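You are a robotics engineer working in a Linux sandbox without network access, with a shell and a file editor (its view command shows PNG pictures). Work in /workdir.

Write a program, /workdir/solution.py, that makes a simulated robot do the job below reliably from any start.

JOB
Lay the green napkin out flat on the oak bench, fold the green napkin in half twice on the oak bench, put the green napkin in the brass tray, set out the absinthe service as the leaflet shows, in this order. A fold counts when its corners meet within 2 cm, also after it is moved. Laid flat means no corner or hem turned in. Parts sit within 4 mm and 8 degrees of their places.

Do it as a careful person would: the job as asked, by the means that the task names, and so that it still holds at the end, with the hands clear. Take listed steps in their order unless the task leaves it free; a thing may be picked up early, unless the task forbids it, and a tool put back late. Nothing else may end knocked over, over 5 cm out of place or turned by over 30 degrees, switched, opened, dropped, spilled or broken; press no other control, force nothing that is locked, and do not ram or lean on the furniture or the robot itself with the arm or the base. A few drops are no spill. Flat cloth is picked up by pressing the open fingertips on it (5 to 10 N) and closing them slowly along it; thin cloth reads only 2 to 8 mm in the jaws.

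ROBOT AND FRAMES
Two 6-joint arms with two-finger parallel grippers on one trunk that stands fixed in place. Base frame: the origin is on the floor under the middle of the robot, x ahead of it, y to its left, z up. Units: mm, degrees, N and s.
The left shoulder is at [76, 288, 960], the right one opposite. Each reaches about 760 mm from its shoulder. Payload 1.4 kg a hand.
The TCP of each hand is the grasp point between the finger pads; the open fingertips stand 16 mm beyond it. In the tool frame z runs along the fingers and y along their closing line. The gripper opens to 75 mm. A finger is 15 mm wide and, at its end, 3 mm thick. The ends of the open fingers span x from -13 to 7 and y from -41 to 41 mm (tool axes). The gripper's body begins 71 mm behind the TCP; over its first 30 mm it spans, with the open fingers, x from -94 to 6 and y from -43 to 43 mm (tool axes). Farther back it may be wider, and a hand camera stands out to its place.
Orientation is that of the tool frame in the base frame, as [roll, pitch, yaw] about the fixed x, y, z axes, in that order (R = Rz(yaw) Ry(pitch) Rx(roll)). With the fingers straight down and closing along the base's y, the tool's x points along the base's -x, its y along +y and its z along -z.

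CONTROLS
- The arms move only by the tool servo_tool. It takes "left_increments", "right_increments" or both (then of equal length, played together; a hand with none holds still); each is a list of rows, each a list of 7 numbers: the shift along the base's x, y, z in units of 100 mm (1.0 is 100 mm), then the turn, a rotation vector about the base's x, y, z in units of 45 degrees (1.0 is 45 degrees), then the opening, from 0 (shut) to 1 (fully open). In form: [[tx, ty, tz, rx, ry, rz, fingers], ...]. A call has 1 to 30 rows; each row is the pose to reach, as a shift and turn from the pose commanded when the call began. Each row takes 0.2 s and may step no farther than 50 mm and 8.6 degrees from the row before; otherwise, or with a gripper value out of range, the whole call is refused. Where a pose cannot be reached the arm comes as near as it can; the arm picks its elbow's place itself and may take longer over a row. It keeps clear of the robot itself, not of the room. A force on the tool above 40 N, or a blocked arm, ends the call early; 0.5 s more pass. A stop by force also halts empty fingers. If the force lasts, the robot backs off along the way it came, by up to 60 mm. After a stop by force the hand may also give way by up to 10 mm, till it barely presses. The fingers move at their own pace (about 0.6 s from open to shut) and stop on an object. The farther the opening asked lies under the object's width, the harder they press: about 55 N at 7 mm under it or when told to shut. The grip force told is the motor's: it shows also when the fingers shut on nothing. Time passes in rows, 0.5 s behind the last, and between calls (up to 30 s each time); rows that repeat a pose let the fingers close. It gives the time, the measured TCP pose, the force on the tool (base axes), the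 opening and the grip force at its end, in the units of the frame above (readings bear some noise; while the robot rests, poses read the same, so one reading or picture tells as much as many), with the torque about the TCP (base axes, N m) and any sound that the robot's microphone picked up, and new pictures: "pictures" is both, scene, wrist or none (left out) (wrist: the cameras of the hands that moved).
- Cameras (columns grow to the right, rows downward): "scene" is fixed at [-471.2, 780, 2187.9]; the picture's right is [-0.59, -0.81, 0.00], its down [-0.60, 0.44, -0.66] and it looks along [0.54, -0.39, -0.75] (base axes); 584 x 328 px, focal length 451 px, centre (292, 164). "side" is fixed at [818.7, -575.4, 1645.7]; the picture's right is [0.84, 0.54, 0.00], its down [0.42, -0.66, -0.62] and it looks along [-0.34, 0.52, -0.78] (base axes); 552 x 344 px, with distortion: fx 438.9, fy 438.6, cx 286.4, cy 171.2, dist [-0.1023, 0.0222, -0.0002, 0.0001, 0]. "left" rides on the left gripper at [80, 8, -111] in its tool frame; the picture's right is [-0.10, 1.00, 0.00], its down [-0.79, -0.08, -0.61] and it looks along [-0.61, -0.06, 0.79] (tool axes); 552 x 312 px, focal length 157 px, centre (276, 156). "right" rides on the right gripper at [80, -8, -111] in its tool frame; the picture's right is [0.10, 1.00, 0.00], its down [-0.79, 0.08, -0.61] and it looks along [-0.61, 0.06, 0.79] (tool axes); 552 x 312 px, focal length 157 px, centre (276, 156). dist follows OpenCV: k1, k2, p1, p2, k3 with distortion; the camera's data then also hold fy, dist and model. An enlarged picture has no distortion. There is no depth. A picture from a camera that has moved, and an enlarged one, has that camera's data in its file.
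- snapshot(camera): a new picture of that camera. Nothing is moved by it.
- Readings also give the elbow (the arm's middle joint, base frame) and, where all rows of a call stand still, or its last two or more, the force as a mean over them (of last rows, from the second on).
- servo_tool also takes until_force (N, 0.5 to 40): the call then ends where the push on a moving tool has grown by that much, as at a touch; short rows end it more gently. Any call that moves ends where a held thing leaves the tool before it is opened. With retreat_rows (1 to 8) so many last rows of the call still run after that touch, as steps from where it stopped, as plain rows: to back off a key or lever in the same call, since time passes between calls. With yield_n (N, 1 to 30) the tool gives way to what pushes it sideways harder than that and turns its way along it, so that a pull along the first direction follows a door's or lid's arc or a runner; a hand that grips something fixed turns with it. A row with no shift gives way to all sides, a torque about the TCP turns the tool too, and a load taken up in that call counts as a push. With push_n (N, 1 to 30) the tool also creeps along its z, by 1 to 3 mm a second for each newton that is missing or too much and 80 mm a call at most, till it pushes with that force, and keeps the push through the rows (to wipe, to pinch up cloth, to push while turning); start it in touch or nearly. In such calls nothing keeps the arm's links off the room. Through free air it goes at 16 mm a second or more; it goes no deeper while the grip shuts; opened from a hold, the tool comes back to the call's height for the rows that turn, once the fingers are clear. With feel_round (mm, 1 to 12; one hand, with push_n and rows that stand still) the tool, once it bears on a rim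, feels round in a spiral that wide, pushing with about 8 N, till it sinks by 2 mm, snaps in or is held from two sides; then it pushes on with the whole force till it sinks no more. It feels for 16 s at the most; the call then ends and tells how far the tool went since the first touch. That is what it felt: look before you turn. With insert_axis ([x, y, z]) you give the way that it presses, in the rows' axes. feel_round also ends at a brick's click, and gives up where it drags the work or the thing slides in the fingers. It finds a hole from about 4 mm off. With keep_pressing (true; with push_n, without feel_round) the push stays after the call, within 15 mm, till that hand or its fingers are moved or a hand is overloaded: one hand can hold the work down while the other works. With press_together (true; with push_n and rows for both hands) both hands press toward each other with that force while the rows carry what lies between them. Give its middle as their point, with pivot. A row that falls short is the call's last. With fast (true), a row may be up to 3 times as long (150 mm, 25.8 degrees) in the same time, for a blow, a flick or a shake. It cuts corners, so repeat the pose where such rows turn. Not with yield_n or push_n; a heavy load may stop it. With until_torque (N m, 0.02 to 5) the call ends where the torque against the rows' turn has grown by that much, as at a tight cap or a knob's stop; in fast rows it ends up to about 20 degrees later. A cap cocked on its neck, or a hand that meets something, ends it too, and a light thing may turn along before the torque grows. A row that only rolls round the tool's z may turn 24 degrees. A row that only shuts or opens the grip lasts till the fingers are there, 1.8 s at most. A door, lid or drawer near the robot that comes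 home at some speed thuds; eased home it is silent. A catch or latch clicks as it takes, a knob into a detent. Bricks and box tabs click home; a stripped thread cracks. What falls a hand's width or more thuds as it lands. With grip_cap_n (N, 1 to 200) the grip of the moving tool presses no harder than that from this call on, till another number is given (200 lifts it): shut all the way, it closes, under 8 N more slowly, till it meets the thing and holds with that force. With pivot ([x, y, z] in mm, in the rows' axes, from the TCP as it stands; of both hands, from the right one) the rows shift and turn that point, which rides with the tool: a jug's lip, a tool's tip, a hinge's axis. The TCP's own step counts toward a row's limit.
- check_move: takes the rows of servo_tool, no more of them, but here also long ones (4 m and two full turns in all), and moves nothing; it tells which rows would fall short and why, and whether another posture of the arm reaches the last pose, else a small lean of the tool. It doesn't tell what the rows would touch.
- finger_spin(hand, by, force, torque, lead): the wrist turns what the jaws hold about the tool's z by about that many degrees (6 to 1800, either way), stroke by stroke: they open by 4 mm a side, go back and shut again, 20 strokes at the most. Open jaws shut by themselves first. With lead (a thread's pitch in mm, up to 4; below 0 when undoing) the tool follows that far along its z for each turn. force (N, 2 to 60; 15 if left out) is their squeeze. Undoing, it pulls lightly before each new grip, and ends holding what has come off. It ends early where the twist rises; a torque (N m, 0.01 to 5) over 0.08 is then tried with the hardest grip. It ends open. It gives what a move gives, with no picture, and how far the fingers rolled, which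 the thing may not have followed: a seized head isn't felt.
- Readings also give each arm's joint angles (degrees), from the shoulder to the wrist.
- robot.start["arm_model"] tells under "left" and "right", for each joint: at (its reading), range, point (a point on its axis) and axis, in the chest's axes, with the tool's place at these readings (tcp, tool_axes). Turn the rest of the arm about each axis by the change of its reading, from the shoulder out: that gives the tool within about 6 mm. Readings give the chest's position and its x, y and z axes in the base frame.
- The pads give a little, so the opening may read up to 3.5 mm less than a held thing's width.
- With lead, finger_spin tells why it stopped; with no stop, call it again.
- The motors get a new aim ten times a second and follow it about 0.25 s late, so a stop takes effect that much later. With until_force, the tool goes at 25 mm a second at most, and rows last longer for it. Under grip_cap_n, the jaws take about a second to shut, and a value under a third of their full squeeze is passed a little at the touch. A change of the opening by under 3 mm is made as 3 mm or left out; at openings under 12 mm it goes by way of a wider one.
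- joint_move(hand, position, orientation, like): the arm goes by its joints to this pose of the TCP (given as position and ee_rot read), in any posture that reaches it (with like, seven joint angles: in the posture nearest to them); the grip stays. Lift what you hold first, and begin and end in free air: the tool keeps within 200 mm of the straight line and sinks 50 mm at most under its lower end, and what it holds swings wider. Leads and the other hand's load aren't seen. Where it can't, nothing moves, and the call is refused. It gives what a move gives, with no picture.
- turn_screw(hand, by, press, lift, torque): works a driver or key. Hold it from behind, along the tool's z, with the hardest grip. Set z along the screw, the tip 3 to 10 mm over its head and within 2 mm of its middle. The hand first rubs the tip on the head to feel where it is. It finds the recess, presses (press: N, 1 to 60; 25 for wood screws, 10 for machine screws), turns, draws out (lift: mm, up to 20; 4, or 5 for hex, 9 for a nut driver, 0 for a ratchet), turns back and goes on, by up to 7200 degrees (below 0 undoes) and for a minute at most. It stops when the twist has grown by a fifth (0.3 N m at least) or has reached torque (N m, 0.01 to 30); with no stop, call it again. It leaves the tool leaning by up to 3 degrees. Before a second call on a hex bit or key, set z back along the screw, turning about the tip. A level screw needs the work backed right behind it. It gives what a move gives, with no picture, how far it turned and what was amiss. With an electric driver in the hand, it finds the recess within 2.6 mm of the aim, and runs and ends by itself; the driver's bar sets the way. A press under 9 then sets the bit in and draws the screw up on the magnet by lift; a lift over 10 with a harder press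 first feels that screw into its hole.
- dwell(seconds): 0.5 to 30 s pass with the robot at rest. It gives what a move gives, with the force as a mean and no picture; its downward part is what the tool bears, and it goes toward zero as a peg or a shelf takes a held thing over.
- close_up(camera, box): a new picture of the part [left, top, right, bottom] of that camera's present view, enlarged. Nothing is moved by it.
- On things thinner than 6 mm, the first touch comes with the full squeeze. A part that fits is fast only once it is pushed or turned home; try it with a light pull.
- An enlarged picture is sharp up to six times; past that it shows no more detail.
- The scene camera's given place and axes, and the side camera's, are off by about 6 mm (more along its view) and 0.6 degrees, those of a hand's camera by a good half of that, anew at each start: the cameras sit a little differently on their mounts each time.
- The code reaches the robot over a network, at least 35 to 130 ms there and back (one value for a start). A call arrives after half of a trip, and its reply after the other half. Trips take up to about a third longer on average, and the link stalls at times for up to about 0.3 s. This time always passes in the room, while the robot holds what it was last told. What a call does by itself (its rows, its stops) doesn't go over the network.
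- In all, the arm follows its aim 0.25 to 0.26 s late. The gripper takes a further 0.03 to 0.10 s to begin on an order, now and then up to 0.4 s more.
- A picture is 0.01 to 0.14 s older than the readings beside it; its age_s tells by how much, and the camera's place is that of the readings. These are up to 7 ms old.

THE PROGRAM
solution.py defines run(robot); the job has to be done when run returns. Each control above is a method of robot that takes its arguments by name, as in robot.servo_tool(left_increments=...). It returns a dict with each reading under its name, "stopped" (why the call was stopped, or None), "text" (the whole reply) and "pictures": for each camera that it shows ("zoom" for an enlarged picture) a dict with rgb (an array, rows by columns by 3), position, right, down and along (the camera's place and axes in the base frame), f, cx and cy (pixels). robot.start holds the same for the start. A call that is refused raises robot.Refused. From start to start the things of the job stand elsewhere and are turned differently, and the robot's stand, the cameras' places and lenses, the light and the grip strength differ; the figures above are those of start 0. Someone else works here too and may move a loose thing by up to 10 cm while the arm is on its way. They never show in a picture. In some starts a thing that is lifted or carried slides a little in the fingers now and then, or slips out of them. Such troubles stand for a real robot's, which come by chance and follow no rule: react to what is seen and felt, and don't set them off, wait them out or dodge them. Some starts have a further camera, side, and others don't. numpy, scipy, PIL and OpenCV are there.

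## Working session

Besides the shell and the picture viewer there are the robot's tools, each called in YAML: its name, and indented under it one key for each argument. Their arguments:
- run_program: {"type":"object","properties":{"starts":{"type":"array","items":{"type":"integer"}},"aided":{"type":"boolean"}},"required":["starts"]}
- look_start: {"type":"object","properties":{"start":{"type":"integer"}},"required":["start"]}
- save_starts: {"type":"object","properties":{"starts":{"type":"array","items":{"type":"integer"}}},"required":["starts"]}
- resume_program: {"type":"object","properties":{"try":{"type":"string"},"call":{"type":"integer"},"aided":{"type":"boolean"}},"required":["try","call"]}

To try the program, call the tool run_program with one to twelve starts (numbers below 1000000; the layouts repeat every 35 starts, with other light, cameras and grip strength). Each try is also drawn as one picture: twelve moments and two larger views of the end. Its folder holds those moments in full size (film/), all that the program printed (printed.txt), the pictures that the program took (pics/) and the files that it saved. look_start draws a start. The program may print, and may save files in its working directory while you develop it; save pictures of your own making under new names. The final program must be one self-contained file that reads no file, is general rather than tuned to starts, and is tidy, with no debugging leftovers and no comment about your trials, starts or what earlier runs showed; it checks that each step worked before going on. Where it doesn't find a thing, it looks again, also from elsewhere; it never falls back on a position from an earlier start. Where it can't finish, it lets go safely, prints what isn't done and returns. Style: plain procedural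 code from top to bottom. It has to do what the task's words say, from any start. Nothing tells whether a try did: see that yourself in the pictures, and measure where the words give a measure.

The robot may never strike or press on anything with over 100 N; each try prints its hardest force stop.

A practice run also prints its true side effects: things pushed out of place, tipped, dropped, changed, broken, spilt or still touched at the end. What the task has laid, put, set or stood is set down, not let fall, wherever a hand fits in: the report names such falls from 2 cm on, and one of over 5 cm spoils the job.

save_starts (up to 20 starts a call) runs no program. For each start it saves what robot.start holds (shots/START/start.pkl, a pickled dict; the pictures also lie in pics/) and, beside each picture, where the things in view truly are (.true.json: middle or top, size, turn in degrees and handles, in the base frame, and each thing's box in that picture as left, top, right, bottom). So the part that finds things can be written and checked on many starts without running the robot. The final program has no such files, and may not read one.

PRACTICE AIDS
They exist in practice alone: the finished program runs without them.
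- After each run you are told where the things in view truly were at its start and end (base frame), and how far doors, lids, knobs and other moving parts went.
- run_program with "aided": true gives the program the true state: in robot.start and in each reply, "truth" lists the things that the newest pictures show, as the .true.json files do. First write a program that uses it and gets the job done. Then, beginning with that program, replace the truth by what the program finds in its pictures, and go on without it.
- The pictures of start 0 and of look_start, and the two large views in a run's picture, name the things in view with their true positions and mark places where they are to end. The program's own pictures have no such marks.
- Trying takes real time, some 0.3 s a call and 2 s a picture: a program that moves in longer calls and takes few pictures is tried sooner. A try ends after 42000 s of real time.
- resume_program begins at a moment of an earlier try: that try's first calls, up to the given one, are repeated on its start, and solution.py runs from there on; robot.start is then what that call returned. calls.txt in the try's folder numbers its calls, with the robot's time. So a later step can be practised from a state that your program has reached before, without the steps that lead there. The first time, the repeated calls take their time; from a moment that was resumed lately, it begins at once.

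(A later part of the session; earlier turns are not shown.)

run_program:
  starts: [210,211,212,217,219,223,224,229,233,235,238,241]
  aided: true

```text
start 210: the program ran to its end; ended at 767 s after 321 calls; force stops 0; side effects: none; picture: runs/086_start210/film.png
truly, at the start (base frame, mm): green napkin middle [499.0, 104.0, 758.0], its own corners [[436.0, 115.0, 736.0], [488.0, -4.0, 736.0], [492.0, 109.0, 806.0], [510.0, 226.0, 736.0]], 18% lying open; oak bench top [587.0, 220.0, 735.0], turned -90.0 degrees; linen tray top [439.0, 413.0, 739.0], turned -93.0 degrees; walnut serving plank middle [515.0, -259.0, 766.0], turned -91.0 degrees; reservoir glass middle [247.0, -173.0, 789.0], turned 176.0 degrees; small carafe middle [411.0, -188.0, 800.0], turned -63.0 degrees; absinthe miniature middle [394.0, -285.0, 784.0], turned -148.0 degrees; dripper bowl middle [282.0, -248.0, 756.0], turned -173.0 degrees; absinthe sugar cube middle [304.0, -149.0, 752.0], turned -151.0 degrees; carafe stopper middle [294.0, -391.0, 759.0], turned 71.0 degrees; stirrer middle [369.0, -371.0, 803.0], turned -91.0 degrees; absinthe board middle [401.0, -258.0, 753.0], turned -91.0 degrees; brass tray middle [439.0, 413.0, 746.0], turned -93.0 degrees
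truly, at the end (base frame, mm): green napkin middle [424.0, 417.0, 743.0], its own corners [[496.0, 327.0, 742.0], [478.0, 301.0, 740.0], [493.0, 305.0, 740.0], [489.0, 314.0, 748.0]], 26% lying open; oak bench top [587.0, 220.0, 735.0], turned -90.0 degrees; linen tray top [439.0, 420.0, 739.0], turned -94.0 degrees; walnut serving plank middle [515.0, -259.0, 766.0], turned -91.0 degrees; reservoir glass middle [247.0, -173.0, 789.0], turned 176.0 degrees; small carafe middle [411.0, -188.0, 800.0], turned -63.0 degrees; absinthe miniature middle [394.0, -285.0, 784.0], turned -148.0 degrees; dripper bowl middle [282.0, -248.0, 756.0], turned -173.0 degrees; absinthe sugar cube middle [304.0, -149.0, 752.0], turned -151.0 degrees; carafe stopper middle [294.0, -391.0, 759.0], turned 71.0 degrees; stirrer middle [369.0, -371.0, 803.0], turned -91.0 degrees; absinthe board middle [401.0, -258.0, 753.0], turned -91.0 degrees; brass tray middle [439.0, 420.0, 746.0], turned -94.0 degrees
heap 1 0.82 s 0.92 s 0.98 FLAT; ruck [1, -3]; strip [ 16 352  51 373]; fold spread 53 horiz 53; box [194 188] 14; tow spread 31 horiz 31; box [197 190] 17; home spread 32 horiz 32

start 211: the program ran to its end; ended at 1077 s after 454 calls; force stops 0; side effects: none; picture: runs/086_start211/film.png
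truly, at the start (base frame, mm): green napkin middle [500.0, 104.0, 758.0], its own corners [[436.0, 114.0, 736.0], [488.0, -4.0, 736.0], [503.0, 129.0, 802.0], [514.0, 226.0, 738.0]], 18% lying open; oak bench top [587.0, 220.0, 735.0], turned -90.0 degrees; linen tray top [410.0, 353.0, 739.0], turned -89.0 degrees; walnut serving plank middle [507.0, -250.0, 766.0], turned -87.0 degrees; reservoir glass middle [394.0, -168.0, 789.0], turned 99.0 degrees; small carafe middle [385.0, -253.0, 800.0], turned 84.0 degrees; absinthe miniature middle [268.0, -318.0, 784.0], turned -67.0 degrees; dripper bowl middle [312.0, -176.0, 756.0], turned -87.0 degrees; absinthe sugar cube middle [438.0, -240.0, 752.0], turned 80.0 degrees; carafe stopper middle [432.0, -322.0, 759.0], turned -102.0 degrees; stirrer middle [368.0, -372.0, 804.0], turned -87.0 degrees; absinthe board middle [392.0, -256.0, 753.0], turned -87.0 degrees; brass tray middle [410.0, 353.0, 746.0], turned -89.0 degrees
truly, at the end (base frame, mm): green napkin middle [392.0, 447.0, 743.0], its own corners [[440.0, 341.0, 744.0], [437.0, 329.0, 758.0], [436.0, 331.0, 757.0], [442.0, 342.0, 743.0]], 26% lying open; oak bench top [587.0, 220.0, 735.0], turned -90.0 degrees; linen tray top [410.0, 451.0, 739.0], turned -89.0 degrees; walnut serving plank middle [507.0, -250.0, 766.0], turned -87.0 degrees; reservoir glass middle [394.0, -168.0, 789.0], turned 99.0 degrees; small carafe middle [385.0, -253.0, 800.0], turned 84.0 degrees; absinthe miniature middle [268.0, -318.0, 784.0], turned -67.0 degrees; dripper bowl middle [312.0, -176.0, 756.0], turned -87.0 degrees; absinthe sugar cube middle [438.0, -240.0, 752.0], turned 80.0 degrees; carafe stopper middle [432.0, -322.0, 759.0], turned -102.0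 degrees; stirrer middle [368.0, -372.0, 804.0], turned -87.0 degrees; brass tray middle [410.0, 451.0, 746.0], turned -89.0 degrees; absinthe board middle [392.0, -256.0, 753.0], turned -87.0 degrees
heap 1 0.86 s 0.94 s 0.95 pair -1.0 0.91 s 1.0 FLAT; ruck [1, 0]; strip [  1 377   3 376]; fold spread 22 horiz 22; box [192 186] 8; tow spread 23 horiz 20; box [195 205] 22; tow spread 21 horiz 13; box [193 188] 17; tow spread 20 horiz 14; box [195 192] 22; tow spread 20 horiz 14; box [199 194] 22; tray(see_tray(JOB['tray'][0]), JOB['home'][0]); stand_back('left'); say('home', spread(spy('home', JOB['home'][0], 180)))
    ~~~~~~~~~~~^^^^^^^
  File "solution.py", line 1610, in put_in_tray
    raise Unfinished("the napkin is not in the tray")
<run_path>.Unfinished: the napkin is not in the tray

start 212: the program ran to its end; ended at 1010 s after 418 calls; force stops 0; side effects: none; picture: runs/086_start212/film.png
truly, at the start (base frame, mm): green napkin middle [499.0, 104.0, 758.0], its own corners [[436.0, 115.0, 736.0], [488.0, -4.0, 736.0], [492.0, 109.0, 806.0], [510.0, 226.0, 736.0]], 18% lying open; oak bench top [587.0, 220.0, 735.0], turned -90.0 degrees; linen tray top [426.0, 388.0, 739.0], turned -102.0 degrees; walnut serving plank middle [516.0, -253.0, 766.0], turned -92.0 degrees; reservoir glass middle [419.0, -155.0, 789.0], turned -92.0 degrees; small carafe middle [416.0, -240.0, 800.0], turned -92.0 degrees; absinthe miniature middle [304.0, -370.0, 784.0], turned -125.0 degrees; dripper bowl middle [328.0, -162.0, 756.0], turned -92.0 degrees; absinthe sugar cube middle [258.0, -259.0, 752.0], turned 160.0 degrees; carafe stopper middle [265.0, -197.0, 759.0], turned 148.0 degrees; stirrer middle [368.0, -361.0, 803.0], turned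 -92.0 degrees; absinthe board middle [401.0, -249.0, 753.0], turned -92.0 degrees; brass tray middle [426.0, 388.0, 746.0], turned -102.0 degrees
truly, at the end (base frame, mm): green napkin middle [438.0, 405.0, 741.0], its own corners [[508.0, 303.0, 742.0], [509.0, 299.0, 740.0], [506.0, 294.0, 740.0], [512.0, 305.0, 741.0]], 26% lying open; oak bench top [587.0, 220.0, 735.0], turned -90.0 degrees; linen tray top [422.0, 399.0, 739.0], turned -108.0 degrees; walnut serving plank middle [505.0, -281.0, 766.0], turned -92.0 degrees; reservoir glass middle [419.0, -155.0, 789.0], turned -92.0 degrees; small carafe middle [416.0, -240.0, 800.0], turned -92.0 degrees; absinthe miniature middle [304.0, -370.0, 784.0], turned -125.0 degrees; dripper bowl middle [328.0, -162.0, 756.0], turned -92.0 degrees; absinthe sugar cube middle [258.0, -259.0, 752.0], turned 160.0 degrees; carafe stopper middle [265.0, -197.0, 759.0], turned 148.0 degrees; stirrer middle [368.0, -360.0, 803.0], turned -92.0 degrees; absinthe board middle [401.0, -249.0, 753.0], turned -92.0 degrees; brass tray middle [422.0, 399.0, 746.0], turned -108.0 degrees
heap 1 0.84 s 0.93 s 1.0 pair 1.0 0.89 s 0.98 s 0.98 FLAT; ruck [6, 5]; strip [ 15 377   7 377]; fold spread 15 horiz 15; box [190 189] 6; tow spread 12 horiz 12; box [189 189] 18; home spread 13 horiz 13

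start 217: the program ran to its end; ended at 699 s after 294 calls; force stops 0; side effects: none; picture: runs/086_start217/film.png
truly, at the start (base frame, mm): green napkin middle [499.0, 104.0, 758.0], its own corners [[436.0, 115.0, 736.0], [488.0, -4.0, 736.0], [492.0, 109.0, 806.0], [510.0, 226.0, 736.0]], 18% lying open; oak bench top [587.0, 220.0, 735.0], turned -90.0 degrees; linen tray top [413.0, 407.0, 739.0], turned -90.0 degrees; walnut serving plank middle [491.0, -194.0, 766.0], turned -89.0 degrees; reservoir glass middle [399.0, -161.0, 789.0], turned -88.0 degrees; small carafe middle [260.0, -375.0, 800.0], turned -138.0 degrees; absinthe miniature middle [407.0, -379.0, 784.0], turned 66.0 degrees; dripper bowl middle [265.0, -133.0, 756.0], turned 73.0 degrees; absinthe sugar cube middle [326.0, -384.0, 752.0], turned 31.0 degrees; carafe stopper middle [272.0, -226.0, 759.0], turned -42.0 degrees; stirrer middle [361.0, -370.0, 803.0], turned -88.0 degrees; absinthe board middle [387.0, -257.0, 753.0], turned -88.0 degrees; brass tray middle [413.0, 407.0, 746.0], turned -90.0 degrees
truly, at the end (base frame, mm): green napkin middle [395.0, 170.0, 740.0], its own corners [[244.0, 348.0, 741.0], [242.0, -17.0, 736.0], [579.0, 16.0, 738.0], [505.0, 333.0, 736.0]], 72% lying open; oak bench top [587.0, 220.0, 735.0], turned -90.0 degrees; linen tray top [358.0, 492.0, 739.0], turned -94.0 degrees; walnut serving plank middle [491.0, -194.0, 766.0], turned -89.0 degrees; reservoir glass middle [399.0, -161.0, 789.0], turned -88.0 degrees; small carafe middle [260.0, -375.0, 800.0], turned -138.0 degrees; absinthe miniature middle [407.0, -379.0, 784.0], turned 66.0 degrees; dripper bowl middle [265.0, -133.0, 756.0], turned 73.0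 degrees; carafe stopper middle [272.0, -226.0, 759.0], turned -42.0 degrees; brass tray middle [358.0, 492.0, 746.0], turned -94.0 degrees; absinthe board middle [387.0, -257.0, 753.0], turned -88.0 degrees
heap 1 0.8 pair -1.0 0.82 pair 1.0 0.72 cloth
    JOB['shape'] = spread_napkin(JOB['heap'], 160); mark('flat'); say('FLAT', end='; ')
                   ~~~~~~~~~~~~~^^^^^^^^^^^^^^^^^^
  File "solution.py", line 1385, in spread_napkin
    raise Unfinished("the napkin does not lie flat")
<run_path>.Unfinished: the napkin does not lie flat

start 219: the program ran to its end; ended at 627 s after 274 calls; force stops 0; side effects: none; picture: runs/086_start219/film.png
truly, at the start (base frame, mm): green napkin middle [499.0, 154.0, 758.0], its own corners [[436.0, 165.0, 736.0], [488.0, 46.0, 736.0], [492.0, 159.0, 806.0], [510.0, 276.0, 736.0]], 18% lying open; oak bench top [587.0, 270.0, 735.0], turned -90.0 degrees; linen tray top [419.0, 517.0, 739.0], turned -100.0 degrees; walnut serving plank middle [503.0, -206.0, 766.0], turned -88.0 degrees; reservoir glass middle [273.0, -221.0, 789.0], turned -71.0 degrees; small carafe middle [397.0, -163.0, 800.0], turned 52.0 degrees; absinthe miniature middle [409.0, -300.0, 784.0], turned -5.0 degrees; dripper bowl middle [314.0, -70.0, 754.0], turned -103.0 degrees; absinthe sugar cube middle [224.0, -132.0, 752.0], turned -5.0 degrees; carafe stopper middle [268.0, -304.0, 759.0], turned 106.0 degrees; stirrer middle [363.0, -326.0, 803.0], turned -88.0 degrees; absinthe board middle [388.0, -211.0, 753.0], turned -88.0 degrees; brass tray middle [419.0, 517.0, 746.0], turned -100.0 degrees
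truly, at the end (base frame, mm): green napkin middle [415.0, 520.0, 741.0], its own corners [[490.0, 420.0, 742.0], [483.0, 411.0, 740.0], [485.0, 414.0, 741.0], [489.0, 420.0, 741.0]], 26% lying open; oak bench top [587.0, 270.0, 735.0], turned -90.0 degrees; linen tray top [419.0, 517.0, 739.0], turned -100.0 degrees; walnut serving plank middle [503.0, -206.0, 766.0], turned -88.0 degrees; reservoir glass middle [273.0, -221.0, 789.0], turned -71.0 degrees; small carafe middle [397.0, -163.0, 800.0], turned 52.0 degrees; absinthe miniature middle [409.0, -300.0, 784.0], turned -5.0 degrees; dripper bowl middle [314.0, -70.0, 754.0], turned -103.0 degrees; absinthe sugar cube middle [224.0, -132.0, 752.0], turned -5.0 degrees; carafe stopper middle [268.0, -304.0, 759.0], turned 106.0 degrees; stirrer middle [363.0, -326.0, 803.0], turned -88.0 degrees; absinthe board middle [388.0, -211.0, 753.0], turned -88.0 degrees; brass tray middle [419.0, 517.0, 746.0], turned -100.0 degrees
heap 1 0.95 solution.py:1690: RuntimeWarning: invalid value encountered in arccos
  def desc(h, p, R): return f"{h} lean {np.degrees(np.arccos(-R[2,2])):.0f} body->{heading(-R[:,2]):.0f} cam->{heading(R[:,0]):.0f} q={joints(h,p,R).round()}"
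s 0.96 s 1.0 FLAT; ruck [6, 2]; strip [  3 377   7 376]; fold spread 16 horiz 16; box [188 192] 8; tow spread 12 horiz 11; box [186 193] 13; home spread 12 horiz 11

start 223: the program ran to its end; ended at 962 s after 389 calls; force stops 0; side effects: none; picture: runs/086_start223/film.png
truly, at the start (base frame, mm): green napkin middle [449.0, 4.0, 758.0], its own corners [[386.0, 15.0, 736.0], [438.0, -104.0, 736.0], [442.0, 9.0, 806.0], [460.0, 126.0, 736.0]], 18% lying open; oak bench top [537.0, 120.0, 735.0], turned -90.0 degrees; linen tray top [336.0, 347.0, 739.0], turned -114.0 degrees; walnut serving plank middle [478.0, -359.0, 766.0], turned -91.0 degrees; reservoir glass middle [359.0, -404.0, 789.0], turned 163.0 degrees; small carafe middle [225.0, -403.0, 800.0], turned 10.0 degrees; absinthe miniature middle [309.0, -297.0, 784.0], turned -178.0 degrees; dripper bowl middle [241.0, -277.0, 756.0], turned -135.0 degrees; absinthe sugar cube middle [218.0, -488.0, 752.0], turned -35.0 degrees; carafe stopper middle [274.0, -476.0, 759.0], turned 147.0 degrees; stirrer middle [332.0, -471.0, 803.0], turned -91.0 degrees; absinthe board middle [363.0, -358.0, 753.0], turned -91.0 degrees; brass tray middle [336.0, 347.0, 746.0], turned -114.0 degrees
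truly, at the end (base frame, mm): green napkin middle [419.0, 21.0, 737.0], its own corners [[268.0, 226.0, 736.0], [250.0, -146.0, 737.0], [541.0, -181.0, 740.0], [584.0, 185.0, 736.0]], 81% lying open; oak bench top [537.0, 120.0, 735.0], turned -90.0 degrees; linen tray top [337.0, 381.0, 739.0], turned -116.0 degrees; walnut serving plank middle [478.0, -359.0, 766.0], turned -91.0 degrees; reservoir glass middle [359.0, -404.0, 789.0], turned 163.0 degrees; small carafe middle [225.0, -403.0, 800.0], turned 10.0 degrees; absinthe miniature middle [309.0, -297.0, 784.0], turned -178.0 degrees; dripper bowl middle [241.0, -277.0, 756.0], turned -135.0 degrees; absinthe sugar cube middle [218.0, -488.0, 752.0], turned -35.0 degrees; carafe stopper middle [274.0, -476.0, 759.0], turned 147.0 degrees; stirrer middle [332.0, -471.0, 803.0], turned -91.0 degrees; absinthe board middle [363.0, -358.0, 753.0], turned -91.0 degrees; small wooden bin middle [715.0, -366.0, 772.0], turned -123.0 degrees; brass tray middle [337.0, 381.0, 746.0], turned -116.0 degrees; teal t-shirt middle [533.0, 644.0, 783.0], its own corners (two of the hem, then the upper outer ends) [[541.0, 550.0, 743.0], [513.0, 654.0, 741.0], [662.0, 564.0, 751.0], [473.0, 575.0, 740.0]], the middle of its top edge [565.0, 755.0, 743.0], 12% lying open
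heap 1 0.9 s 0.94 s 1.0 pair -1.0 0.96 s 0.93 s 1.0 pair 1.0 0.81 cloth
    JOB['shape'] = spread_napkin(JOB['heap'], 160); mark('flat'); say('FLAT', end='; ')
                   ~~~~~~~~~~~~~^^^^^^^^^^^^^^^^^^
  File "solution.py", line 1385, in spread_napkin
    raise Unfinished("the napkin does not lie flat")
<run_path>.Unfinished: the napkin does not lie flat

start 224: the program ran to its end; ended at 989 s after 410 calls; force stops 0; side effects: none; picture: runs/086_start224/film.png
truly, at the start (base frame, mm): green napkin middle [499.0, 104.0, 758.0], its own corners [[436.0, 115.0, 736.0], [488.0, -4.0, 736.0], [492.0, 109.0, 806.0], [510.0, 226.0, 736.0]], 18% lying open; oak bench top [587.0, 220.0, 735.0], turned -90.0 degrees; linen tray top [413.0, 422.0, 739.0], turned -105.0 degrees; walnut serving plank middle [522.0, -163.0, 766.0], turned 82.0 degrees; reservoir glass middle [416.0, -179.0, 789.0], turned 115.0 degrees; small carafe middle [382.0, -295.0, 800.0], turned -105.0 degrees; absinthe miniature middle [436.0, -368.0, 784.0], turned 4.0 degrees; dripper bowl middle [260.0, -162.0, 756.0], turned 50.0 degrees; absinthe sugar cube middle [253.0, -237.0, 752.0], turned 14.0 degrees; carafe stopper middle [536.0, -331.0, 759.0], turned -159.0 degrees; stirrer middle [366.0, -379.0, 804.0], turned -91.0 degrees; absinthe board middle [396.0, -265.0, 753.0], turned -90.0 degrees; brass tray middle [413.0, 422.0, 746.0], turned -105.0 degrees
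truly, at the end (base frame, mm): green napkin middle [346.0, 560.0, 742.0], its own corners [[413.0, 464.0, 743.0], [406.0, 447.0, 747.0], [406.0, 443.0, 752.0], [414.0, 465.0, 743.0]], 27% lying open; oak bench top [587.0, 220.0, 735.0], turned -90.0 degrees; linen tray top [338.0, 552.0, 739.0], turned -105.0 degrees; walnut serving plank middle [522.0, -164.0, 766.0], turned 83.0 degrees; reservoir glass middle [416.0, -179.0, 789.0], turned 115.0 degrees; small carafe middle [382.0, -295.0, 800.0], turned -105.0 degrees; absinthe miniature middle [436.0, -368.0, 784.0], turned 4.0 degrees; dripper bowl middle [260.0, -162.0, 756.0], turned 50.0 degrees; absinthe sugar cube middle [253.0, -237.0, 752.0], turned 14.0 degrees; carafe stopper middle [536.0, -331.0, 759.0], turned -159.0 degrees; stirrer middle [366.0, -379.0, 804.0], turned -91.0 degrees; brass tray middle [338.0, 552.0, 746.0], turned -105.0 degrees; absinthe board middle [396.0, -265.0, 753.0], turned -90.0 degrees; teal t-shirt middle [583.0, 752.0, 783.0], its own corners (two of the hem, then the upper outer ends) [[588.0, 658.0, 743.0], [565.0, 763.0, 741.0], [710.0, 667.0, 751.0], [521.0, 685.0, 740.0]], the middle of its top edge [620.0, 862.0, 743.0], 12% lying open; wash basket middle [606.0, 759.0, 785.0], turned -2.0 degrees
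heap 1 0.9 s 0.91 s 0.99 pair -1.0 0.85 s 0.96 s 0.98 FLAT; ruck [7, -4]; strip [  7 374   7 372]; fold spread 27 horiz 25; box [187 192] 8; 24, in call
    r = getattr(self._r, name)(**kw)
           ~~~~~~~~~~~~^^
Refused: 378.64369864114826 is not a number from 0 to 344

start 229: the program ran to its end; ended at 670 s after 274 calls; force stops 0; side effects: none; picture: runs/086_start229/film.png
truly, at the start (base frame, mm): green napkin middle [451.0, 104.0, 758.0], its own corners [[386.0, 114.0, 736.0], [438.0, -4.0, 736.0], [442.0, 110.0, 806.0], [447.0, 231.0, 740.0]], 18% lying open; oak bench top [537.0, 220.0, 735.0], turned -90.0 degrees; linen tray top [374.0, 341.0, 739.0], turned -107.0 degrees; walnut serving plank middle [464.0, -155.0, 766.0], turned 90.0 degrees; reservoir glass middle [207.0, -343.0, 789.0], turned 90.0 degrees; small carafe middle [324.0, -240.0, 800.0], turned -90.0 degrees; absinthe miniature middle [207.0, -236.0, 784.0], turned -138.0 degrees; dripper bowl middle [264.0, -143.0, 756.0], turned 151.0 degrees; absinthe sugar cube middle [355.0, -370.0, 752.0], turned -151.0 degrees; carafe stopper middle [191.0, -169.0, 759.0], turned 75.0 degrees; stirrer middle [318.0, -367.0, 803.0], turned -86.0 degrees; absinthe board middle [339.0, -253.0, 753.0], turned -86.0 degrees; brass tray middle [374.0, 341.0, 746.0], turned -107.0 degrees
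truly, at the end (base frame, mm): green napkin middle [351.0, 580.0, 743.0], its own corners [[415.0, 485.0, 745.0], [394.0, 454.0, 740.0], [380.0, 453.0, 740.0], [412.0, 484.0, 740.0]], 25% lying open; oak bench top [537.0, 220.0, 735.0], turned -90.0 degrees; linen tray top [336.0, 570.0, 739.0], turned -119.0 degrees; walnut serving plank middle [464.0, -155.0, 766.0], turned 90.0 degrees; reservoir glass middle [207.0, -343.0, 789.0], turned 90.0 degrees; small carafe middle [324.0, -240.0, 800.0], turned -90.0 degrees; absinthe miniature middle [207.0, -236.0, 784.0], turned -138.0 degrees; dripper bowl middle [264.0, -143.0, 756.0], turned 151.0 degrees; absinthe sugar cube middle [355.0, -370.0, 752.0], turned -151.0 degrees; stirrer middle [318.0, -367.0, 803.0], turned -86.0 degrees; brass tray middle [336.0, 570.0, 746.0], turned -119.0 degrees; absinthe board middle [339.0, -253.0, 753.0], turned -86.0 degrees; teal t-shirt middle [550.0, 788.0, 783.0], its own corners (two of the hem, then the upper outer ends) [[544.0, 694.0, 742.0], [533.0, 802.0, 741.0], [666.0, 689.0, 751.0], [480.0, 729.0, 740.0]], the middle of its top edge [600.0, 893.0, 743.0], 12% lying open; wash basket middle [574.0, 793.0, 785.0], turned -9.0 degrees; small wooden bin middle [664.0, -254.0, 772.0], turned -109.0 degrees
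heap 1 0.86 s 0.96 FLAT; ruck [14, -1]; ruck [7, 0]; strip [ 10 377  15 376]; fold spread 47 horiz 47; box [198 178] 13; 24, in call
    r = getattr(self._r, name)(**kw)
           ~~~~~~~~~~~~^^
Refused: 366.99011433100054 is not a number from 0 to 344

start 233: the program ran to its end; ended at 646 s after 280 calls; force stops 0; side effects: none; picture: runs/086_start233/film.png
truly, at the start (base frame, mm): green napkin middle [502.0, 103.0, 759.0], its own corners [[435.0, 114.0, 736.0], [488.0, -4.0, 736.0], [495.0, 109.0, 804.0], [500.0, 216.0, 736.0]], 18% lying open; oak bench top [587.0, 220.0, 735.0], turned -90.0 degrees; linen tray top [417.0, 312.0, 739.0], turned -123.0 degrees; walnut serving plank middle [513.0, -252.0, 766.0], turned -88.0 degrees; reservoir glass middle [389.0, -139.0, 789.0], turned -90.0 degrees; small carafe middle [413.0, -245.0, 800.0], turned -88.0 degrees; absinthe miniature middle [236.0, -131.0, 784.0], turned -69.0 degrees; dripper bowl middle [283.0, -201.0, 756.0], turned 81.0 degrees; absinthe sugar cube middle [268.0, -279.0, 752.0], turned 169.0 degrees; carafe stopper middle [242.0, -354.0, 759.0], turned 149.0 degrees; stirrer middle [372.0, -370.0, 804.0], turned -88.0 degrees; absinthe board middle [398.0, -255.0, 753.0], turned -88.0 degrees; brass tray middle [417.0, 312.0, 746.0], turned -123.0 degrees
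truly, at the end (base frame, mm): green napkin middle [395.0, 99.0, 737.0], its own corners [[289.0, 290.0, 736.0], [246.0, -72.0, 736.0], [550.0, -104.0, 736.0], [580.0, 262.0, 739.0]], 81% lying open; oak bench top [587.0, 220.0, 735.0], turned -90.0 degrees; linen tray top [416.0, 501.0, 739.0], turned -134.0 degrees; walnut serving plank middle [513.0, -252.0, 766.0], turned -88.0 degrees; reservoir glass middle [389.0, -139.0, 789.0], turned -90.0 degrees; small carafe middle [413.0, -245.0, 800.0], turned -88.0 degrees; absinthe miniature middle [236.0, -131.0, 784.0], turned -69.0 degrees; dripper bowl middle [283.0, -201.0, 756.0], turned 81.0 degrees; absinthe sugar cube middle [268.0, -279.0, 752.0], turned 169.0 degrees; carafe stopper middle [242.0, -354.0, 759.0], turned 149.0 degrees; stirrer middle [372.0, -370.0, 804.0], turned -88.0 degrees; absinthe board middle [398.0, -255.0, 753.0], turned -88.0 degrees; brass tray middle [416.0, 501.0, 746.0], turned -134.0 degrees
heap 1 0.8 pair -1.0 0.8 pair 1.0 0.81 cloth
    JOB['shape'] = spread_napkin(JOB['heap'], 160); mark('flat'); say('FLAT', end='; ')
                   ~~~~~~~~~~~~~^^^^^^^^^^^^^^^^^^
  File "solution.py", line 1385, in spread_napkin
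    raise Unfinished("the napkin does not lie flat")
<run_path>.Unfinished: the napkin does not lie flat

start 235: the program ran to its end; ended at 891 s after 377 calls; force stops 0; side effects: none; picture: runs/086_start235/film.png
truly, at the start (base frame, mm): green napkin middle [549.0, 54.0, 758.0], its own corners [[486.0, 65.0, 736.0], [538.0, -54.0, 736.0], [542.0, 59.0, 806.0], [560.0, 176.0, 736.0]], 18% lying open; oak bench top [637.0, 170.0, 735.0], turned -90.0 degrees; linen tray top [455.0, 392.0, 739.0], turned -119.0 degrees; walnut serving plank middle [566.0, -314.0, 766.0], turned -90.0 degrees; reservoir glass middle [453.0, -185.0, 789.0], turned 175.0 degrees; small carafe middle [431.0, -276.0, 800.0], turned -21.0 degrees; absinthe miniature middle [295.0, -312.0, 784.0], turned -25.0 degrees; dripper bowl middle [364.0, -171.0, 754.0], turned 72.0 degrees; absinthe sugar cube middle [382.0, -427.0, 752.0], turned -98.0 degrees; carafe stopper middle [292.0, -187.0, 759.0], turned 112.0 degrees; stirrer middle [421.0, -425.0, 803.0], turned -90.0 degrees; absinthe board middle [451.0, -313.0, 753.0], turned -90.0 degrees; brass tray middle [455.0, 392.0, 746.0], turned -119.0 degrees
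truly, at the end (base frame, mm): green napkin middle [435.0, 84.0, 738.0], its own corners [[259.0, 265.0, 736.0], [259.0, -98.0, 736.0], [622.0, -104.0, 736.0], [613.0, 263.0, 736.0]], 88% lying open; oak bench top [637.0, 170.0, 735.0], turned -90.0 degrees; linen tray top [455.0, 432.0, 739.0], turned -122.0 degrees; walnut serving plank middle [566.0, -314.0, 766.0], turned -90.0 degrees; reservoir glass middle [453.0, -185.0, 789.0], turned 175.0 degrees; small carafe middle [431.0, -276.0, 800.0], turned -21.0 degrees; absinthe miniature middle [295.0, -312.0, 784.0], turned -25.0 degrees; dripper bowl middle [364.0, -171.0, 754.0], turned 72.0 degrees; absinthe sugar cube middle [382.0, -427.0, 752.0], turned -98.0 degrees; carafe stopper middle [292.0, -187.0, 759.0], turned 112.0 degrees; stirrer middle [421.0, -425.0, 803.0], turned -90.0 degrees; brass tray middle [455.0, 432.0, 746.0], turned -122.0 degrees; absinthe board middle [451.0, -313.0, 753.0], turned -90.0 degrees
heap 1 0.51 heap 1 0.7 pair -1.0 0.83 s 0.91 s 0.88 cloth
    JOB['shape'] = spread_napkin(JOB['heap'], 160); mark('flat'); say('FLAT', end='; ')
                   ~~~~~~~~~~~~~^^^^^^^^^^^^^^^^^^
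  File "solution.py", line 1385, in spread_napkin
    raise Unfinished("the napkin does not lie flat")
<run_path>.Unfinished: the napkin does not lie flat

start 238: the program ran to its end; ended at 1060 s after 437 calls; force stops 0; side effects: none; picture: runs/086_start238/film.png
truly, at the start (base frame, mm): green napkin middle [449.0, 104.0, 758.0], its own corners [[386.0, 115.0, 736.0], [438.0, -4.0, 736.0], [442.0, 109.0, 806.0], [460.0, 226.0, 736.0]], 18% lying open; oak bench top [537.0, 220.0, 735.0], turned -90.0 degrees; linen tray top [364.0, 475.0, 739.0], turned -86.0 degrees; walnut serving plank middle [475.0, -256.0, 766.0], turned -89.0 degrees; reservoir glass middle [373.0, -136.0, 789.0], turned -149.0 degrees; small carafe middle [237.0, -395.0, 800.0], turned 6.0 degrees; absinthe miniature middle [265.0, -223.0, 784.0], turned -154.0 degrees; dripper bowl middle [232.0, -316.0, 756.0], turned -171.0 degrees; absinthe sugar cube middle [209.0, -146.0, 752.0], turned 5.0 degrees; carafe stopper middle [319.0, -304.0, 759.0], turned 21.0 degrees; stirrer middle [333.0, -371.0, 803.0], turned -89.0 degrees; absinthe board middle [360.0, -258.0, 753.0], turned -89.0 degrees; brass tray middle [364.0, 475.0, 746.0], turned -86.0 degrees
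truly, at the end (base frame, mm): green napkin middle [370.0, 486.0, 743.0], its own corners [[471.0, 429.0, 741.0], [460.0, 393.0, 740.0], [468.0, 393.0, 740.0], [469.0, 422.0, 741.0]], 27% lying open; oak bench top [537.0, 220.0, 735.0], turned -90.0 degrees; linen tray top [364.0, 475.0, 739.0], turned -86.0 degrees; walnut serving plank middle [475.0, -256.0, 766.0], turned -89.0 degrees; reservoir glass middle [373.0, -136.0, 789.0], turned -148.0 degrees; small carafe middle [237.0, -395.0, 800.0], turned 6.0 degrees; absinthe miniature middle [265.0, -223.0, 784.0], turned -154.0 degrees; dripper bowl middle [232.0, -316.0, 756.0], turned -171.0 degrees; absinthe sugar cube middle [209.0, -146.0, 752.0], turned 5.0 degrees; carafe stopper middle [319.0, -304.0, 759.0], turned 21.0 degrees; stirrer middle [333.0, -371.0, 803.0], turned -89.0 degrees; absinthe board middle [360.0, -258.0, 753.0], turned -89.0 degrees; brass tray middle [364.0, 475.0, 746.0], turned -86.0 degrees
heap 1 0.66 pair 1.0 0.92 s 0.97 s 0.94 pair -1.0 0.96 s 0.97 FLAT; ruck [12, -2]; ruck [2, 12]; strip [  4 363   9 374]; fold spread 33 horiz 33; box [203 186] 18; tow spread 38 horiz 38; box [187 205] 28; home spread 38 horiz 38

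start 241: the program ran to its end; ended at 988 s after 410 calls; force stops 0; side effects: none; picture: runs/086_start241/film.png
truly, at the start (base frame, mm): green napkin middle [502.0, 104.0, 758.0], its own corners [[436.0, 114.0, 736.0], [488.0, -4.0, 736.0], [492.0, 108.0, 800.0], [500.0, 227.0, 740.0]], 18% lying open; oak bench top [587.0, 220.0, 735.0], turned -90.0 degrees; linen tray top [422.0, 333.0, 739.0], turned -106.0 degrees; walnut serving plank middle [510.0, -265.0, 766.0], turned -90.0 degrees; reservoir glass middle [410.0, -170.0, 789.0], turned -90.0 degrees; small carafe middle [375.0, -247.0, 800.0], turned -125.0 degrees; absinthe miniature middle [237.0, -357.0, 784.0], turned 12.0 degrees; dripper bowl middle [315.0, -160.0, 756.0], turned 95.0 degrees; absinthe sugar cube middle [241.0, -288.0, 752.0], turned -124.0 degrees; carafe stopper middle [315.0, -410.0, 750.0], turned 94.0 degrees; stirrer middle [365.0, -377.0, 803.0], turned -90.0 degrees; brass tray middle [422.0, 333.0, 746.0], turned -106.0 degrees; absinthe board middle [395.0, -265.0, 753.0], turned -90.0 degrees
truly, at the end (base frame, mm): green napkin middle [415.0, 346.0, 742.0], its own corners [[454.0, 228.0, 744.0], [450.0, 222.0, 740.0], [443.0, 220.0, 747.0], [451.0, 231.0, 743.0]], 26% lying open; oak bench top [587.0, 220.0, 735.0], turned -90.0 degrees; linen tray top [413.0, 348.0, 739.0], turned -116.0 degrees; walnut serving plank middle [510.0, -265.0, 766.0], turned -90.0 degrees; reservoir glass middle [410.0, -170.0, 789.0], turned -90.0 degrees; small carafe middle [375.0, -247.0, 800.0], turned -125.0 degrees; absinthe miniature middle [237.0, -357.0, 784.0], turned 12.0 degrees; dripper bowl middle [315.0, -160.0, 756.0], turned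 95.0 degrees; absinthe sugar cube middle [241.0, -288.0, 752.0], turned -124.0 degrees; carafe stopper middle [315.0, -410.0, 750.0], turned 94.0 degrees; stirrer middle [365.0, -377.0, 803.0], turned -90.0 degrees; brass tray middle [413.0, 348.0, 746.0], turned -116.0 degrees; absinthe board middle [395.0, -265.0, 753.0], turned -90.0 degrees
heap 1 0.16 heap 1 0.73 pair -1.0 0.85 s 0.98 s 0.97 FLAT; ruck [2, 0]; strip [  6 368  10 371]; fold spread 16 horiz 15; box [189 194] 10; tow spread 14 horiz 14; box [189 191] 10; home spread 14 horiz 14
```

```bash
cd /workdir/dev; cat src/35_fold.py; cat src/25_see_cloth.py
```

```text
# ---------------------------------------------------------------- folding

def crease_ends(corners, inside):
    """The spots for both hands, a little inside the middles of the napkin's left and right hems."""
    middles = (corners + np.roll(corners, 1, 0)) / 2
    first = np.argmax(middles[:, 1])
    way = unit(middles[first] - middles[first - 2])
    return {"left": middles[first] - inside * way, "right": middles[first - 2] + inside * way}


def hem_distances(hand, spot, across):
    """How far this hand's camera shows the far hem, the near hem and its own side's hem to be from a spot at the crease's end."""
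    view, inward, asides = look(hand), -SIDE[hand] * across, np.arange(40, 130, 4)
    ends = [edge_distance(view, spot, way * np.cross(across, Z), -way * SIDE[hand] * asides, 100, 240) for way in (1, -1)]
    log('   hems', hand, np.round(ends, 1))  #dev
    return *ends, edge_distance(view, spot, -inward, np.r_[-asides, asides], -25, 50)


def take_crease(corners):
    """Pinches the flat napkin at both ends of its middle line. Returns how much cloth hangs from each hand, or None if they have no hold."""
    inside = 16
    spots = crease_ends(corners, inside)
    across = unit(spots["left"] - spots["right"])
    ahead = np.cross(across, Z)
    axes = {hand: min((pointing(heading(across), lean) for lean in range(-30, 31, 6)),
                      key=lambda axes: strain(hand, at_height(spot + 8 * SIDE[hand] * across, BENCH + 12), axes, alone=True) + 100 * (1 + axes[2, 2]))
            for hand, spot in spots.items()}
    travel({hand: (at_height(spots[hand], BENCH + 85), axes[hand]) for hand in SIDE}, grip=50)
    t0 = nap('before')  #dev
    for hand, side in SIDE.items():
        far, near, edge = hem_distances(hand, spots[hand], across)
        if np.isnan(far + near + edge):
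            return None
        spots[hand] = spots[hand] + (far - near) / 2 * ahead + (edge - inside) * side * across
    for width, force in ((50, 4), (46, 5)):
        set_fingers(list(SIDE), width)
        ruck({hand: (touching(spots[hand], axes[hand], width), axes[hand]) for hand in SIDE}, force, 2.5)
        hems = {hand: np.nan_to_num(hem_distances(hand, fingertips(hand), across)[:2], nan=168) for hand in SIDE}
        log('   moved', ((nap('rucked') - t0) @ ahead).round()); say('ruck', [int(a - b) for a, b in hems.values()], end='; ')  #dev
        if width < 50 or max(abs(far - near) for far, near in hems.values()) < 12:
            break
        spots = {hand: fingertips(hand) + (far - near) / 2 * ahead for hand, (far, near) in hems.items()}
        ease_off(SIDE, 12)
    grip_ruck(SIDE)
    log('   moved', ((nap('pinched') - t0) @ ahead).round(), [ARM[h]['opening'] for h in SIDE]); mark('pinched')  #dev
    return {hand: hems[hand].mean() - 7 for hand in SIDE} if all(map(holds, SIDE)) else None


def trailing(crease, tilt):
    """Tool axes that close across a crease of this heading, their tips tilted towards its right."""
    return turn(-tilt * along(crease)) @ pointing(crease)


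def lay_over(hanging):
    """The first fold: lifts the napkin by its middle line and lays both halves down together, their hems to the far side."""
    hang, half = np.mean(list(hanging.values())), span() / 2
    end = np.array([486 - hang, JOB["lane"] + 15, BENCH + 16])
    lifted = {hand: (at_height(ARM[hand]["aim"][0], BENCH + 49 + hang), ARM[hand]["aim"][1]) for hand in SIDE}
    steps = (hang + 100, hang + 21, 0), (hang + 86, hang + 4, 0), (hang - 14, hang - 36, 10), (15, 20, 30), (0, 12, 30)
    carry([lifted] + [{hand: (end + (ahead, side * half, height), trailing(90, tilt)) for hand, side in SIDE.items()} for ahead, height, tilt in steps], 20)


def leave_crease(hand):
    shift({hand: 6 * Z}, grip=46, free=False)
    shift({hand: 35 * Z - 40 * X}, 12, free=False)
    raise_by([hand], 80)


def roll_over(hanging):
    """The second fold: the left hand swings its end of the crease low round the middle and lays it on the other end.

    The free corners trail after it. Tells whether the hand kept its hold.
    """
    start, end = ARM["left"]["aim"][0], ARM["right"]["aim"][0] + (hanging["right"] - hanging["left"] - 4) * X
    middle = (start + ARM["right"]["aim"][0]) / 2 + (np.mean(list(hanging.values())) - 164) * X

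    def stop(angle):
        height, tilt = np.interp(angle, [0, 25, 140, 180], [0, 40, 40, 4]), np.interp(angle, [0, 45], [30, -35])
        bearing, radius = (np.interp(angle, [0, 180], [measure(start - middle), measure(end - middle)]) for measure in (heading, length))
        return {"left": (middle + np.sqrt(radius ** 2 - height ** 2) * along(bearing) + height * Z, trailing(90 - angle, tilt))}

    carry([stop(angle) for angle in range(10, 61, 10)], 15)
    leave_crease("right")
    stand_back("right")
    carry([stop(angle) for angle in range(70, 181, 10)], 15)
    held = holds("left")
    show('left', 'rolled'); mark('rolled')  #dev
    leave_crease("left")
    return held


def is_quarter(shape):
    """Tells whether this outline is that of the napkin folded twice with its corners together."""
    corners = bounding_corners(shape)
    sides, short = length(corners - np.roll(corners, 1, 0))[:2], cdist(corners, shape[0]).min(1)
    log('   quarter?', sides.round(), short.round(), round(area(shape[0]) / sides.prod(), 3)); say('box', sides.astype(int), int(short.max()), end='; ')  #dev
    return sides.min() > NAPKIN / 2 - 12 and sides.max() < NAPKIN / 2 + 20 and short.max() < 22


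def fold_napkin(shape):
    """Folds the flat napkin in half twice. Returns its outline then, or None if that went wrong."""
    hanging = take_crease(four_corners(shape))
    if hanging:
        lay_over(hanging)
        t = spy('strip'); say('strip', length(t - np.roll(t, 1, 0)).astype(int), end='; '); JOB['hanging'] = hanging; mark('strip')  #dev
    if not (hanging and all(map(holds, SIDE)) and roll_over(hanging)):
        set_fingers(list(SIDE), 60)
        raise_by(SIDE, 60)
        return None
    say('fold', spread(spy('quarter', (400, JOB['lane'] - 60, 750), 180)), end='; '); mark('quarter')  #dev
    shape = find_napkin(np.array([402, JOB["lane"] - 78, BENCH]), 130)
    return shape if is_quarter(shape) else None


# ---------------------------------------------------------------- the tray

def see_tray(near):
    """The tray's middle and heading, seen by the left hand from over this place, or from elsewhere."""
    for middle, half in ((near, 190), (near, 280), (np.array([400, 420, BENCH]), 330)):
        middle, yaw, score = find_tray(inspect("left", square_round(middle, half), 2, 18, 2.1 * half))
        log('   tray', middle.round(), yaw, round(score, 2))  #dev
        if score > 0.3:
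            return middle, yaw
    raise Unfinished("the tray is not to be seen")


def rim_posts(middle, yaw):
    edge = np.linspace(-1, 1, 8)
    return [(*(middle + 120 * (i * along(yaw) + j * along(yaw + 90)))[:2], 8, TRAY_RIM) for i in edge for j in edge if max(abs(i), abs(j)) == 1]


def slide_tray(tray, goal):
    """Draws the tray along the bench to the goal, with the shut fingers hooked behind its wall. Returns where it then is."""
    for _ in range(4):
        middle, yaw = tray
        way = (goal - middle) * [1, 1, 0]
        if length(way) < 20:
            break
        normal = along(yaw + 90 * round((heading(way) - yaw) / 90))
        wall = at_height(middle, 765) + 113 * normal + np.cross(Z, normal) * np.clip(113 * np.cross(normal, way)[2] / (normal @ way), -90, 90)
        axes = min((pointing(heading(normal) + spin, lean) for spin in (90, -90) for lean in (0, -12, 12, -24, 24)),
                   key=lambda axes: sum(strain("left", spot, axes) for spot in (wall, wall + way)) + 100 * (1 + axes[2, 2]))
        travel({"left": (wall - 13 * normal + 90 * Z, axes)}, grip=0)
        raise_by(["left"], -90, 20)
        move("left", wall + way + 9 * unit(way), step=12, free=False)
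        show('left', 'slid')  #dev
        shift({"left": 8 * Z - 12 * unit(way)}, 10, free=False)
        raise_by(["left"], 90)
        tray = see_tray(goal)
    return tray


def parking_place(middle, yaw):
    """Where the tray is out of the lane and clear of the other things."""
    y = max(middle[1], JOB["lane"] + 228 + 120 * abs(along(yaw)).sum())
    posts = np.array(JOB["posts"])
    for x in np.arange(max(middle[0], JOB["front"] + 170), max(JOB["front"] + 110, 320), -10):
        if (cdist(np.array(rim_posts(np.array([x, y, 0]), yaw))[:, :2], posts[:, :2]) - posts[:, 2]).min() > 15:
            break
    return np.array([x, y, TRAY_RIM])


def take_closed_corner(tip, inward):
    """Pins the folded napkin inside its closed corner with one finger and sweeps the corner up against it with the other."""
    width = 44
    spot = tip + (30 - width / 2) * along(inward)
    axes = turn(4 * along(inward - 90)) @ stances({"left": (spot, [inward], JOB["tray"][0], -20)})[0]["left"]
    pose = touching(spot, axes, 0) + 2 * Z, axes
    travel({"left": (pose[0] + 80 * Z, axes)}, grip=width)
    set_down({"left": pose}, 4, 3)
    work_fingers({"left": (width - 15) / 2 * along(inward)}, 15)
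    grip_ruck(["left"])
    return holds("left")


def trailed(path, bearing):
    """The headings that the towed napkin's diagonal takes at the points of this path."""
    bearings = []
    for step in np.diff(path, axis=0):
        bearing += np.degrees(np.sin(np.radians(heading(step) - bearing)) * length(step) / 125)
        bearings.append(bearing)
    return np.array(bearings)


def tow(bearing, middle, yaw):
    """Draws the folded napkin, low and by the corner that the left hand holds, over the rim and square into the tray."""
    place, axes = ARM["left"]["aim"]
    arrival = 105 + wrap(yaw + 45 - 105, 90)
    start, end = at_height(place, 0), at_height(middle, 0) + 103 * along(arrival)
    shares = np.linspace(0, 1, 25)[:, None]
    paths = [(1 - shares) ** 2 * start + 2 * shares * (1 - shares) * (end - 0.5 * length(end - start) * along(arrival + lead)) + shares ** 2 * end
             for lead in range(-60, 61, 2)]
    path = min(paths, key=lambda path: abs(trailed(path, bearing)[-1] - arrival))
    heights = np.interp(np.arange(1, 25), [0, 3, 20, 24], [16, 45, 45, 18])
    log('   tow', arrival, trailed(path, bearing)[::4].round(), path[::4, :2].round().tolist())  #dev
    carry([{"left": (at_height(point, BENCH + 16 + height), turn((now - bearing) * Z) @ axes)}
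           for point, height, now in zip(path[1:], heights, trailed(path, bearing))][2::3], 14)
    return arrival


def put_in_tray(shape):
    """Takes the folded napkin into the tray and sees that it lies inside it."""
    bearing = 135
    for _ in range(4):
        stand_back("right")
        JOB["tray"] = middle, yaw = see_tray(JOB["tray"][0])
        corners = four_corners(shape)
        tip = corners[np.argmax(corners @ along(bearing))]
        bearing = heading(tip - corners.mean(0))
        if take_closed_corner(tip, bearing + 180):
            mark('took')  #dev
            bearing = tow(bearing, middle, yaw)
        set_fingers("left", 40)
        shift({"left": 25 * Z + 10 * along(bearing)}, 12, free=False)
        raise_by(["left"], 90)
        say('tow', spread(spy('tray', middle, 180)), end='; '); mark('towed')  #dev
        near = fingertips("left") - 110 * along(bearing)
        shape = outline(inspect("left", square_round(near, 170), 2, 20, 380)) or find_napkin(np.array([400, JOB["lane"] + 100, BENCH]), 260)
        log('   in tray?', abs((shape[0] - middle) @ along(np.array([yaw, yaw + 90])).T).max(0).round()); is_quarter(shape)  #dev
        if abs((shape[0] - middle) @ along(np.array([yaw, yaw + 90])).T).max() < TRAY[0] / 2 + 3:
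            return
    raise Unfinished("the napkin is not in the tray")


# ---------------------------------------------------------------- seeing cloth

NAPKIN = 370.0
BLUNT = 10.0


def shows_cloth(view, points):
    return sample(tones(blur(view["rgb"], 0.7))[..., 1], project(view, points), -1) > JOB["bench"][view["hand"]][1] + 0.33


def signed_distance(mask):
    inside, outside = (cv2.distanceTransform(part.astype(np.uint8), cv2.DIST_L2, 5) for part in (mask, ~mask))
    return np.where(mask, inside - 0.5, 0.5 - outside)


def outline(views, low=(150, -260), high=(800, 700)):
    """The napkin's outline on the bench, a point to a millimetre, counter-clockwise, and how far the views disagree there.

    Where an edge lies flat they agree; where it is not seen twice the disagreement counts as large.
    """
    grid = level_grid(low, high, 1.0, BENCH + 1)
    green = np.array([ndimage.binary_fill_holes(shows_cloth(view, grid)) for view in views])
    visible = np.array([seen(view, grid) for view in views])
    mask = ndimage.binary_opening((green | ~visible).all(0) & visible.any(0), iterations=2)
    contours, _ = cv2.findContours(mask.astype(np.uint8), cv2.RETR_EXTERNAL, cv2.CHAIN_APPROX_NONE)
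    if not contours or max(map(cv2.contourArea, contours)) < 1500:
        return None
    cells = max(contours, key=cv2.contourArea)[:, 0, ::-1]
    cells = cells[::-1] if cv2.contourArea(cells.astype(np.int32), True) < 0 else cells
    points = ndimage.gaussian_filter1d(grid[tuple(cells.T)], 1.5, axis=0, mode="wrap")
    beyond = np.array([signed_distance(g | ~v)[tuple(cells.T)] for g, v in zip(green, visible)])
    counts = np.array([signed_distance(v)[tuple(cells.T)] for v in visible]) > beyond + 2
    gaps = np.where(counts.sum(0) > 1, np.where(counts, beyond, 0).max(0), 30)
    way = np.r_[0, np.cumsum(length(np.diff(points, axis=0)))]
    table = np.stack([np.interp(np.arange(way[-1]), way, column) for column in np.c_[points, gaps].T], 1)
    return table[:, :3], table[:, 3]


def area(points):
    return cv2.contourArea(points[:, :2].astype(np.float32))


def fit_line(points):
    """The middle of these points, their direction from first to last, and how far they stray from that line."""
    middle = points.mean(0)
    way = np.linalg.svd(points - middle, full_matrices=False)[2][0]
    return middle, way * np.sign(way @ (points[-1] - points[0])), np.cross(way, points - middle)[:, 2].std()


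def crossing(one, other):
    (a, u), (b, v) = one[:2], other[:2]
    return a + u * np.cross(b - a, v)[2] / np.cross(u, v)[2]


def flat_corners(shape):
    """The right-angled corners of an outline, the flattest first.

    Each has its tip, the heading of its bisector, and a fault that is small for a true corner.
    """
    points, gaps = shape
    count = len(points)
    before, after = unit(points - np.roll(points, 25, 0)), unit(np.roll(points, -25, 0) - points)
    bend = np.degrees(np.arctan2(np.cross(before, after)[:, 2], (before * after).sum(1)))
    corners = []
    for k in np.nonzero((bend > 45) & (bend == ndimage.maximum_filter1d(bend, 51, mode="wrap")))[0]:
        sides = [(k + way * np.arange(min(300, count // 2))) % count for way in (1, -1)]
        lines = [fit_line(points[side[10:60]]) for side in sides]
        angle = np.degrees(np.arccos(lines[0][1] @ lines[1][1]))
        if not 50 < angle < 130:
            continue
        tip = crossing(*lines)
        runs = [np.argmax(np.r_[(abs(np.cross(line[1], points[side] - line[0])[:, 2]) > 4 + 0.08 * np.arange(len(side)))[20:] | (gaps[side] > 12)[20:], True]) + 20
                for side, line in zip(sides, lines)]
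        raised = [np.median(gaps[side[:60]]) for side in sides]
        fault = abs(angle - 90) / 8 + max(raised) / 2.5 + (lines[0][2] + lines[1][2]) / 2 + length(points[k] - tip) / 8 + max(0, 80 - min(runs)) / 20
        corners.append(dict(tip=tip, inward=heading(lines[0][1] + lines[1][1]), fault=fault))
    return sorted(corners, key=lambda corner: corner["fault"])


def corner_at(shape, point):
    """The flat corner at this point of an outline, or else the blunt end that stands for it."""
    near = shape[0][length(shape[0] - point) < 110]
    inward = heading(near.mean(0) - point)
    blunt = dict(tip=point + 8 * along(inward), inward=inward, fault=BLUNT)
    return next((corner for corner in flat_corners(shape) if corner["fault"] < BLUNT and length(corner["tip"] - point) < 30), blunt)


def bounding_corners(shape):
    """The corners of the least rectangle round an outline, counter-clockwise."""
    box = cv2.boxPoints(cv2.minAreaRect(shape[0][:, :2].astype(np.float32)))
    return np.array([at_height(point, BENCH + 1) for point in (box if cv2.contourArea(box, True) > 0 else box[::-1])])


def four_corners(shape):
    """The corners of an outline that is nearly a rectangle, counter-clockwise."""
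    tips = [corner["tip"] for corner in flat_corners(shape)]
    return np.array([min([tip for tip in tips if length(tip - corner) < 35] or [corner], key=lambda tip: length(tip - corner))
                     for corner in bounding_corners(shape)])


def edge_distance(view, point, way, asides, near, far):
    """How far from a point the cloth's straight edge lies that way, judged on lines so far to its left; NaN if it is not seen."""
    steps = np.arange(near, far, 0.5)
    points = at_height(point, BENCH + 1) + np.asarray(asides)[:, None, None] * np.cross(Z, way) + steps[:, None] * way
    green, visible = shows_cloth(view, points), seen(view, points)
    edges = ndimage.binary_erosion(visible, np.ones((1, 9)))[:, 1:] & green[:, :-1] & ~ndimage.binary_closing(green, np.ones((1, 7)))[:, 1:]
    found = edges.any(1)
    if found.sum() < 4:
        return np.nan
    return theilslopes(steps[edges.argmax(1)][found], np.asarray(asides)[found], method="joint")[1]
```

```bash
cd /workdir/dev; cat sp.py; for r in 210 229 238 224 211; do echo $r; ls ../runs/086_start$r | grep '^s' | tr '\n' ' '; echo; done
```

```text
import sys
from common import *
cols=int(sys.argv[1]); w=int(sys.argv[2]); fs=[]
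for a in sys.argv[3:]:
    run,_,sl=a.partition('@'); fs+=eval("sorted(glob.glob(f'/workdir/runs/{run}*/s0*.png'))["+(sl or ':')+"]")
ims=[cv2.imread(f)[...,::-1] for f in fs]
save('z',tile([cv2.resize(i,(w,int(w*i.shape[0]/i.shape[1])),interpolation=cv2.INTER_AREA) for i in ims],cols))
210
s0068.png s0080.png s0111.png s0145.png s0148.png s0156.png s0184.png s0213.png s0258.png s0269.png s0302.png s0321.png solution.py 
229
s0090.png s0118.png s0141.png s0144.png s0152.png s0178.png s0228.png s0239.png solution.py 
238
s0063.png s0103.png s0124.png s0127.png s0139.png s0176.png s0179.png s0187.png s0217.png s0243.png s0290.png s0293.png s0301.png s0331.png s0382.png s0393.png s0427.png s0437.png solution.py 
224
s0078.png s0090.png s0120.png s0144.png s0147.png s0159.png s0185.png s0212.png s0259.png s0262.png s0272.png s0298.png s0325.png s0365.png s0376.png solution.py 
211
s0068.png s0100.png s0134.png s0138.png s0148.png s0177.png s0203.png s0249.png s0252.png s0260.png s0289.png s0331.png s0342.png s0375.png s0400.png s0425.png s0450.png solution.py 
```

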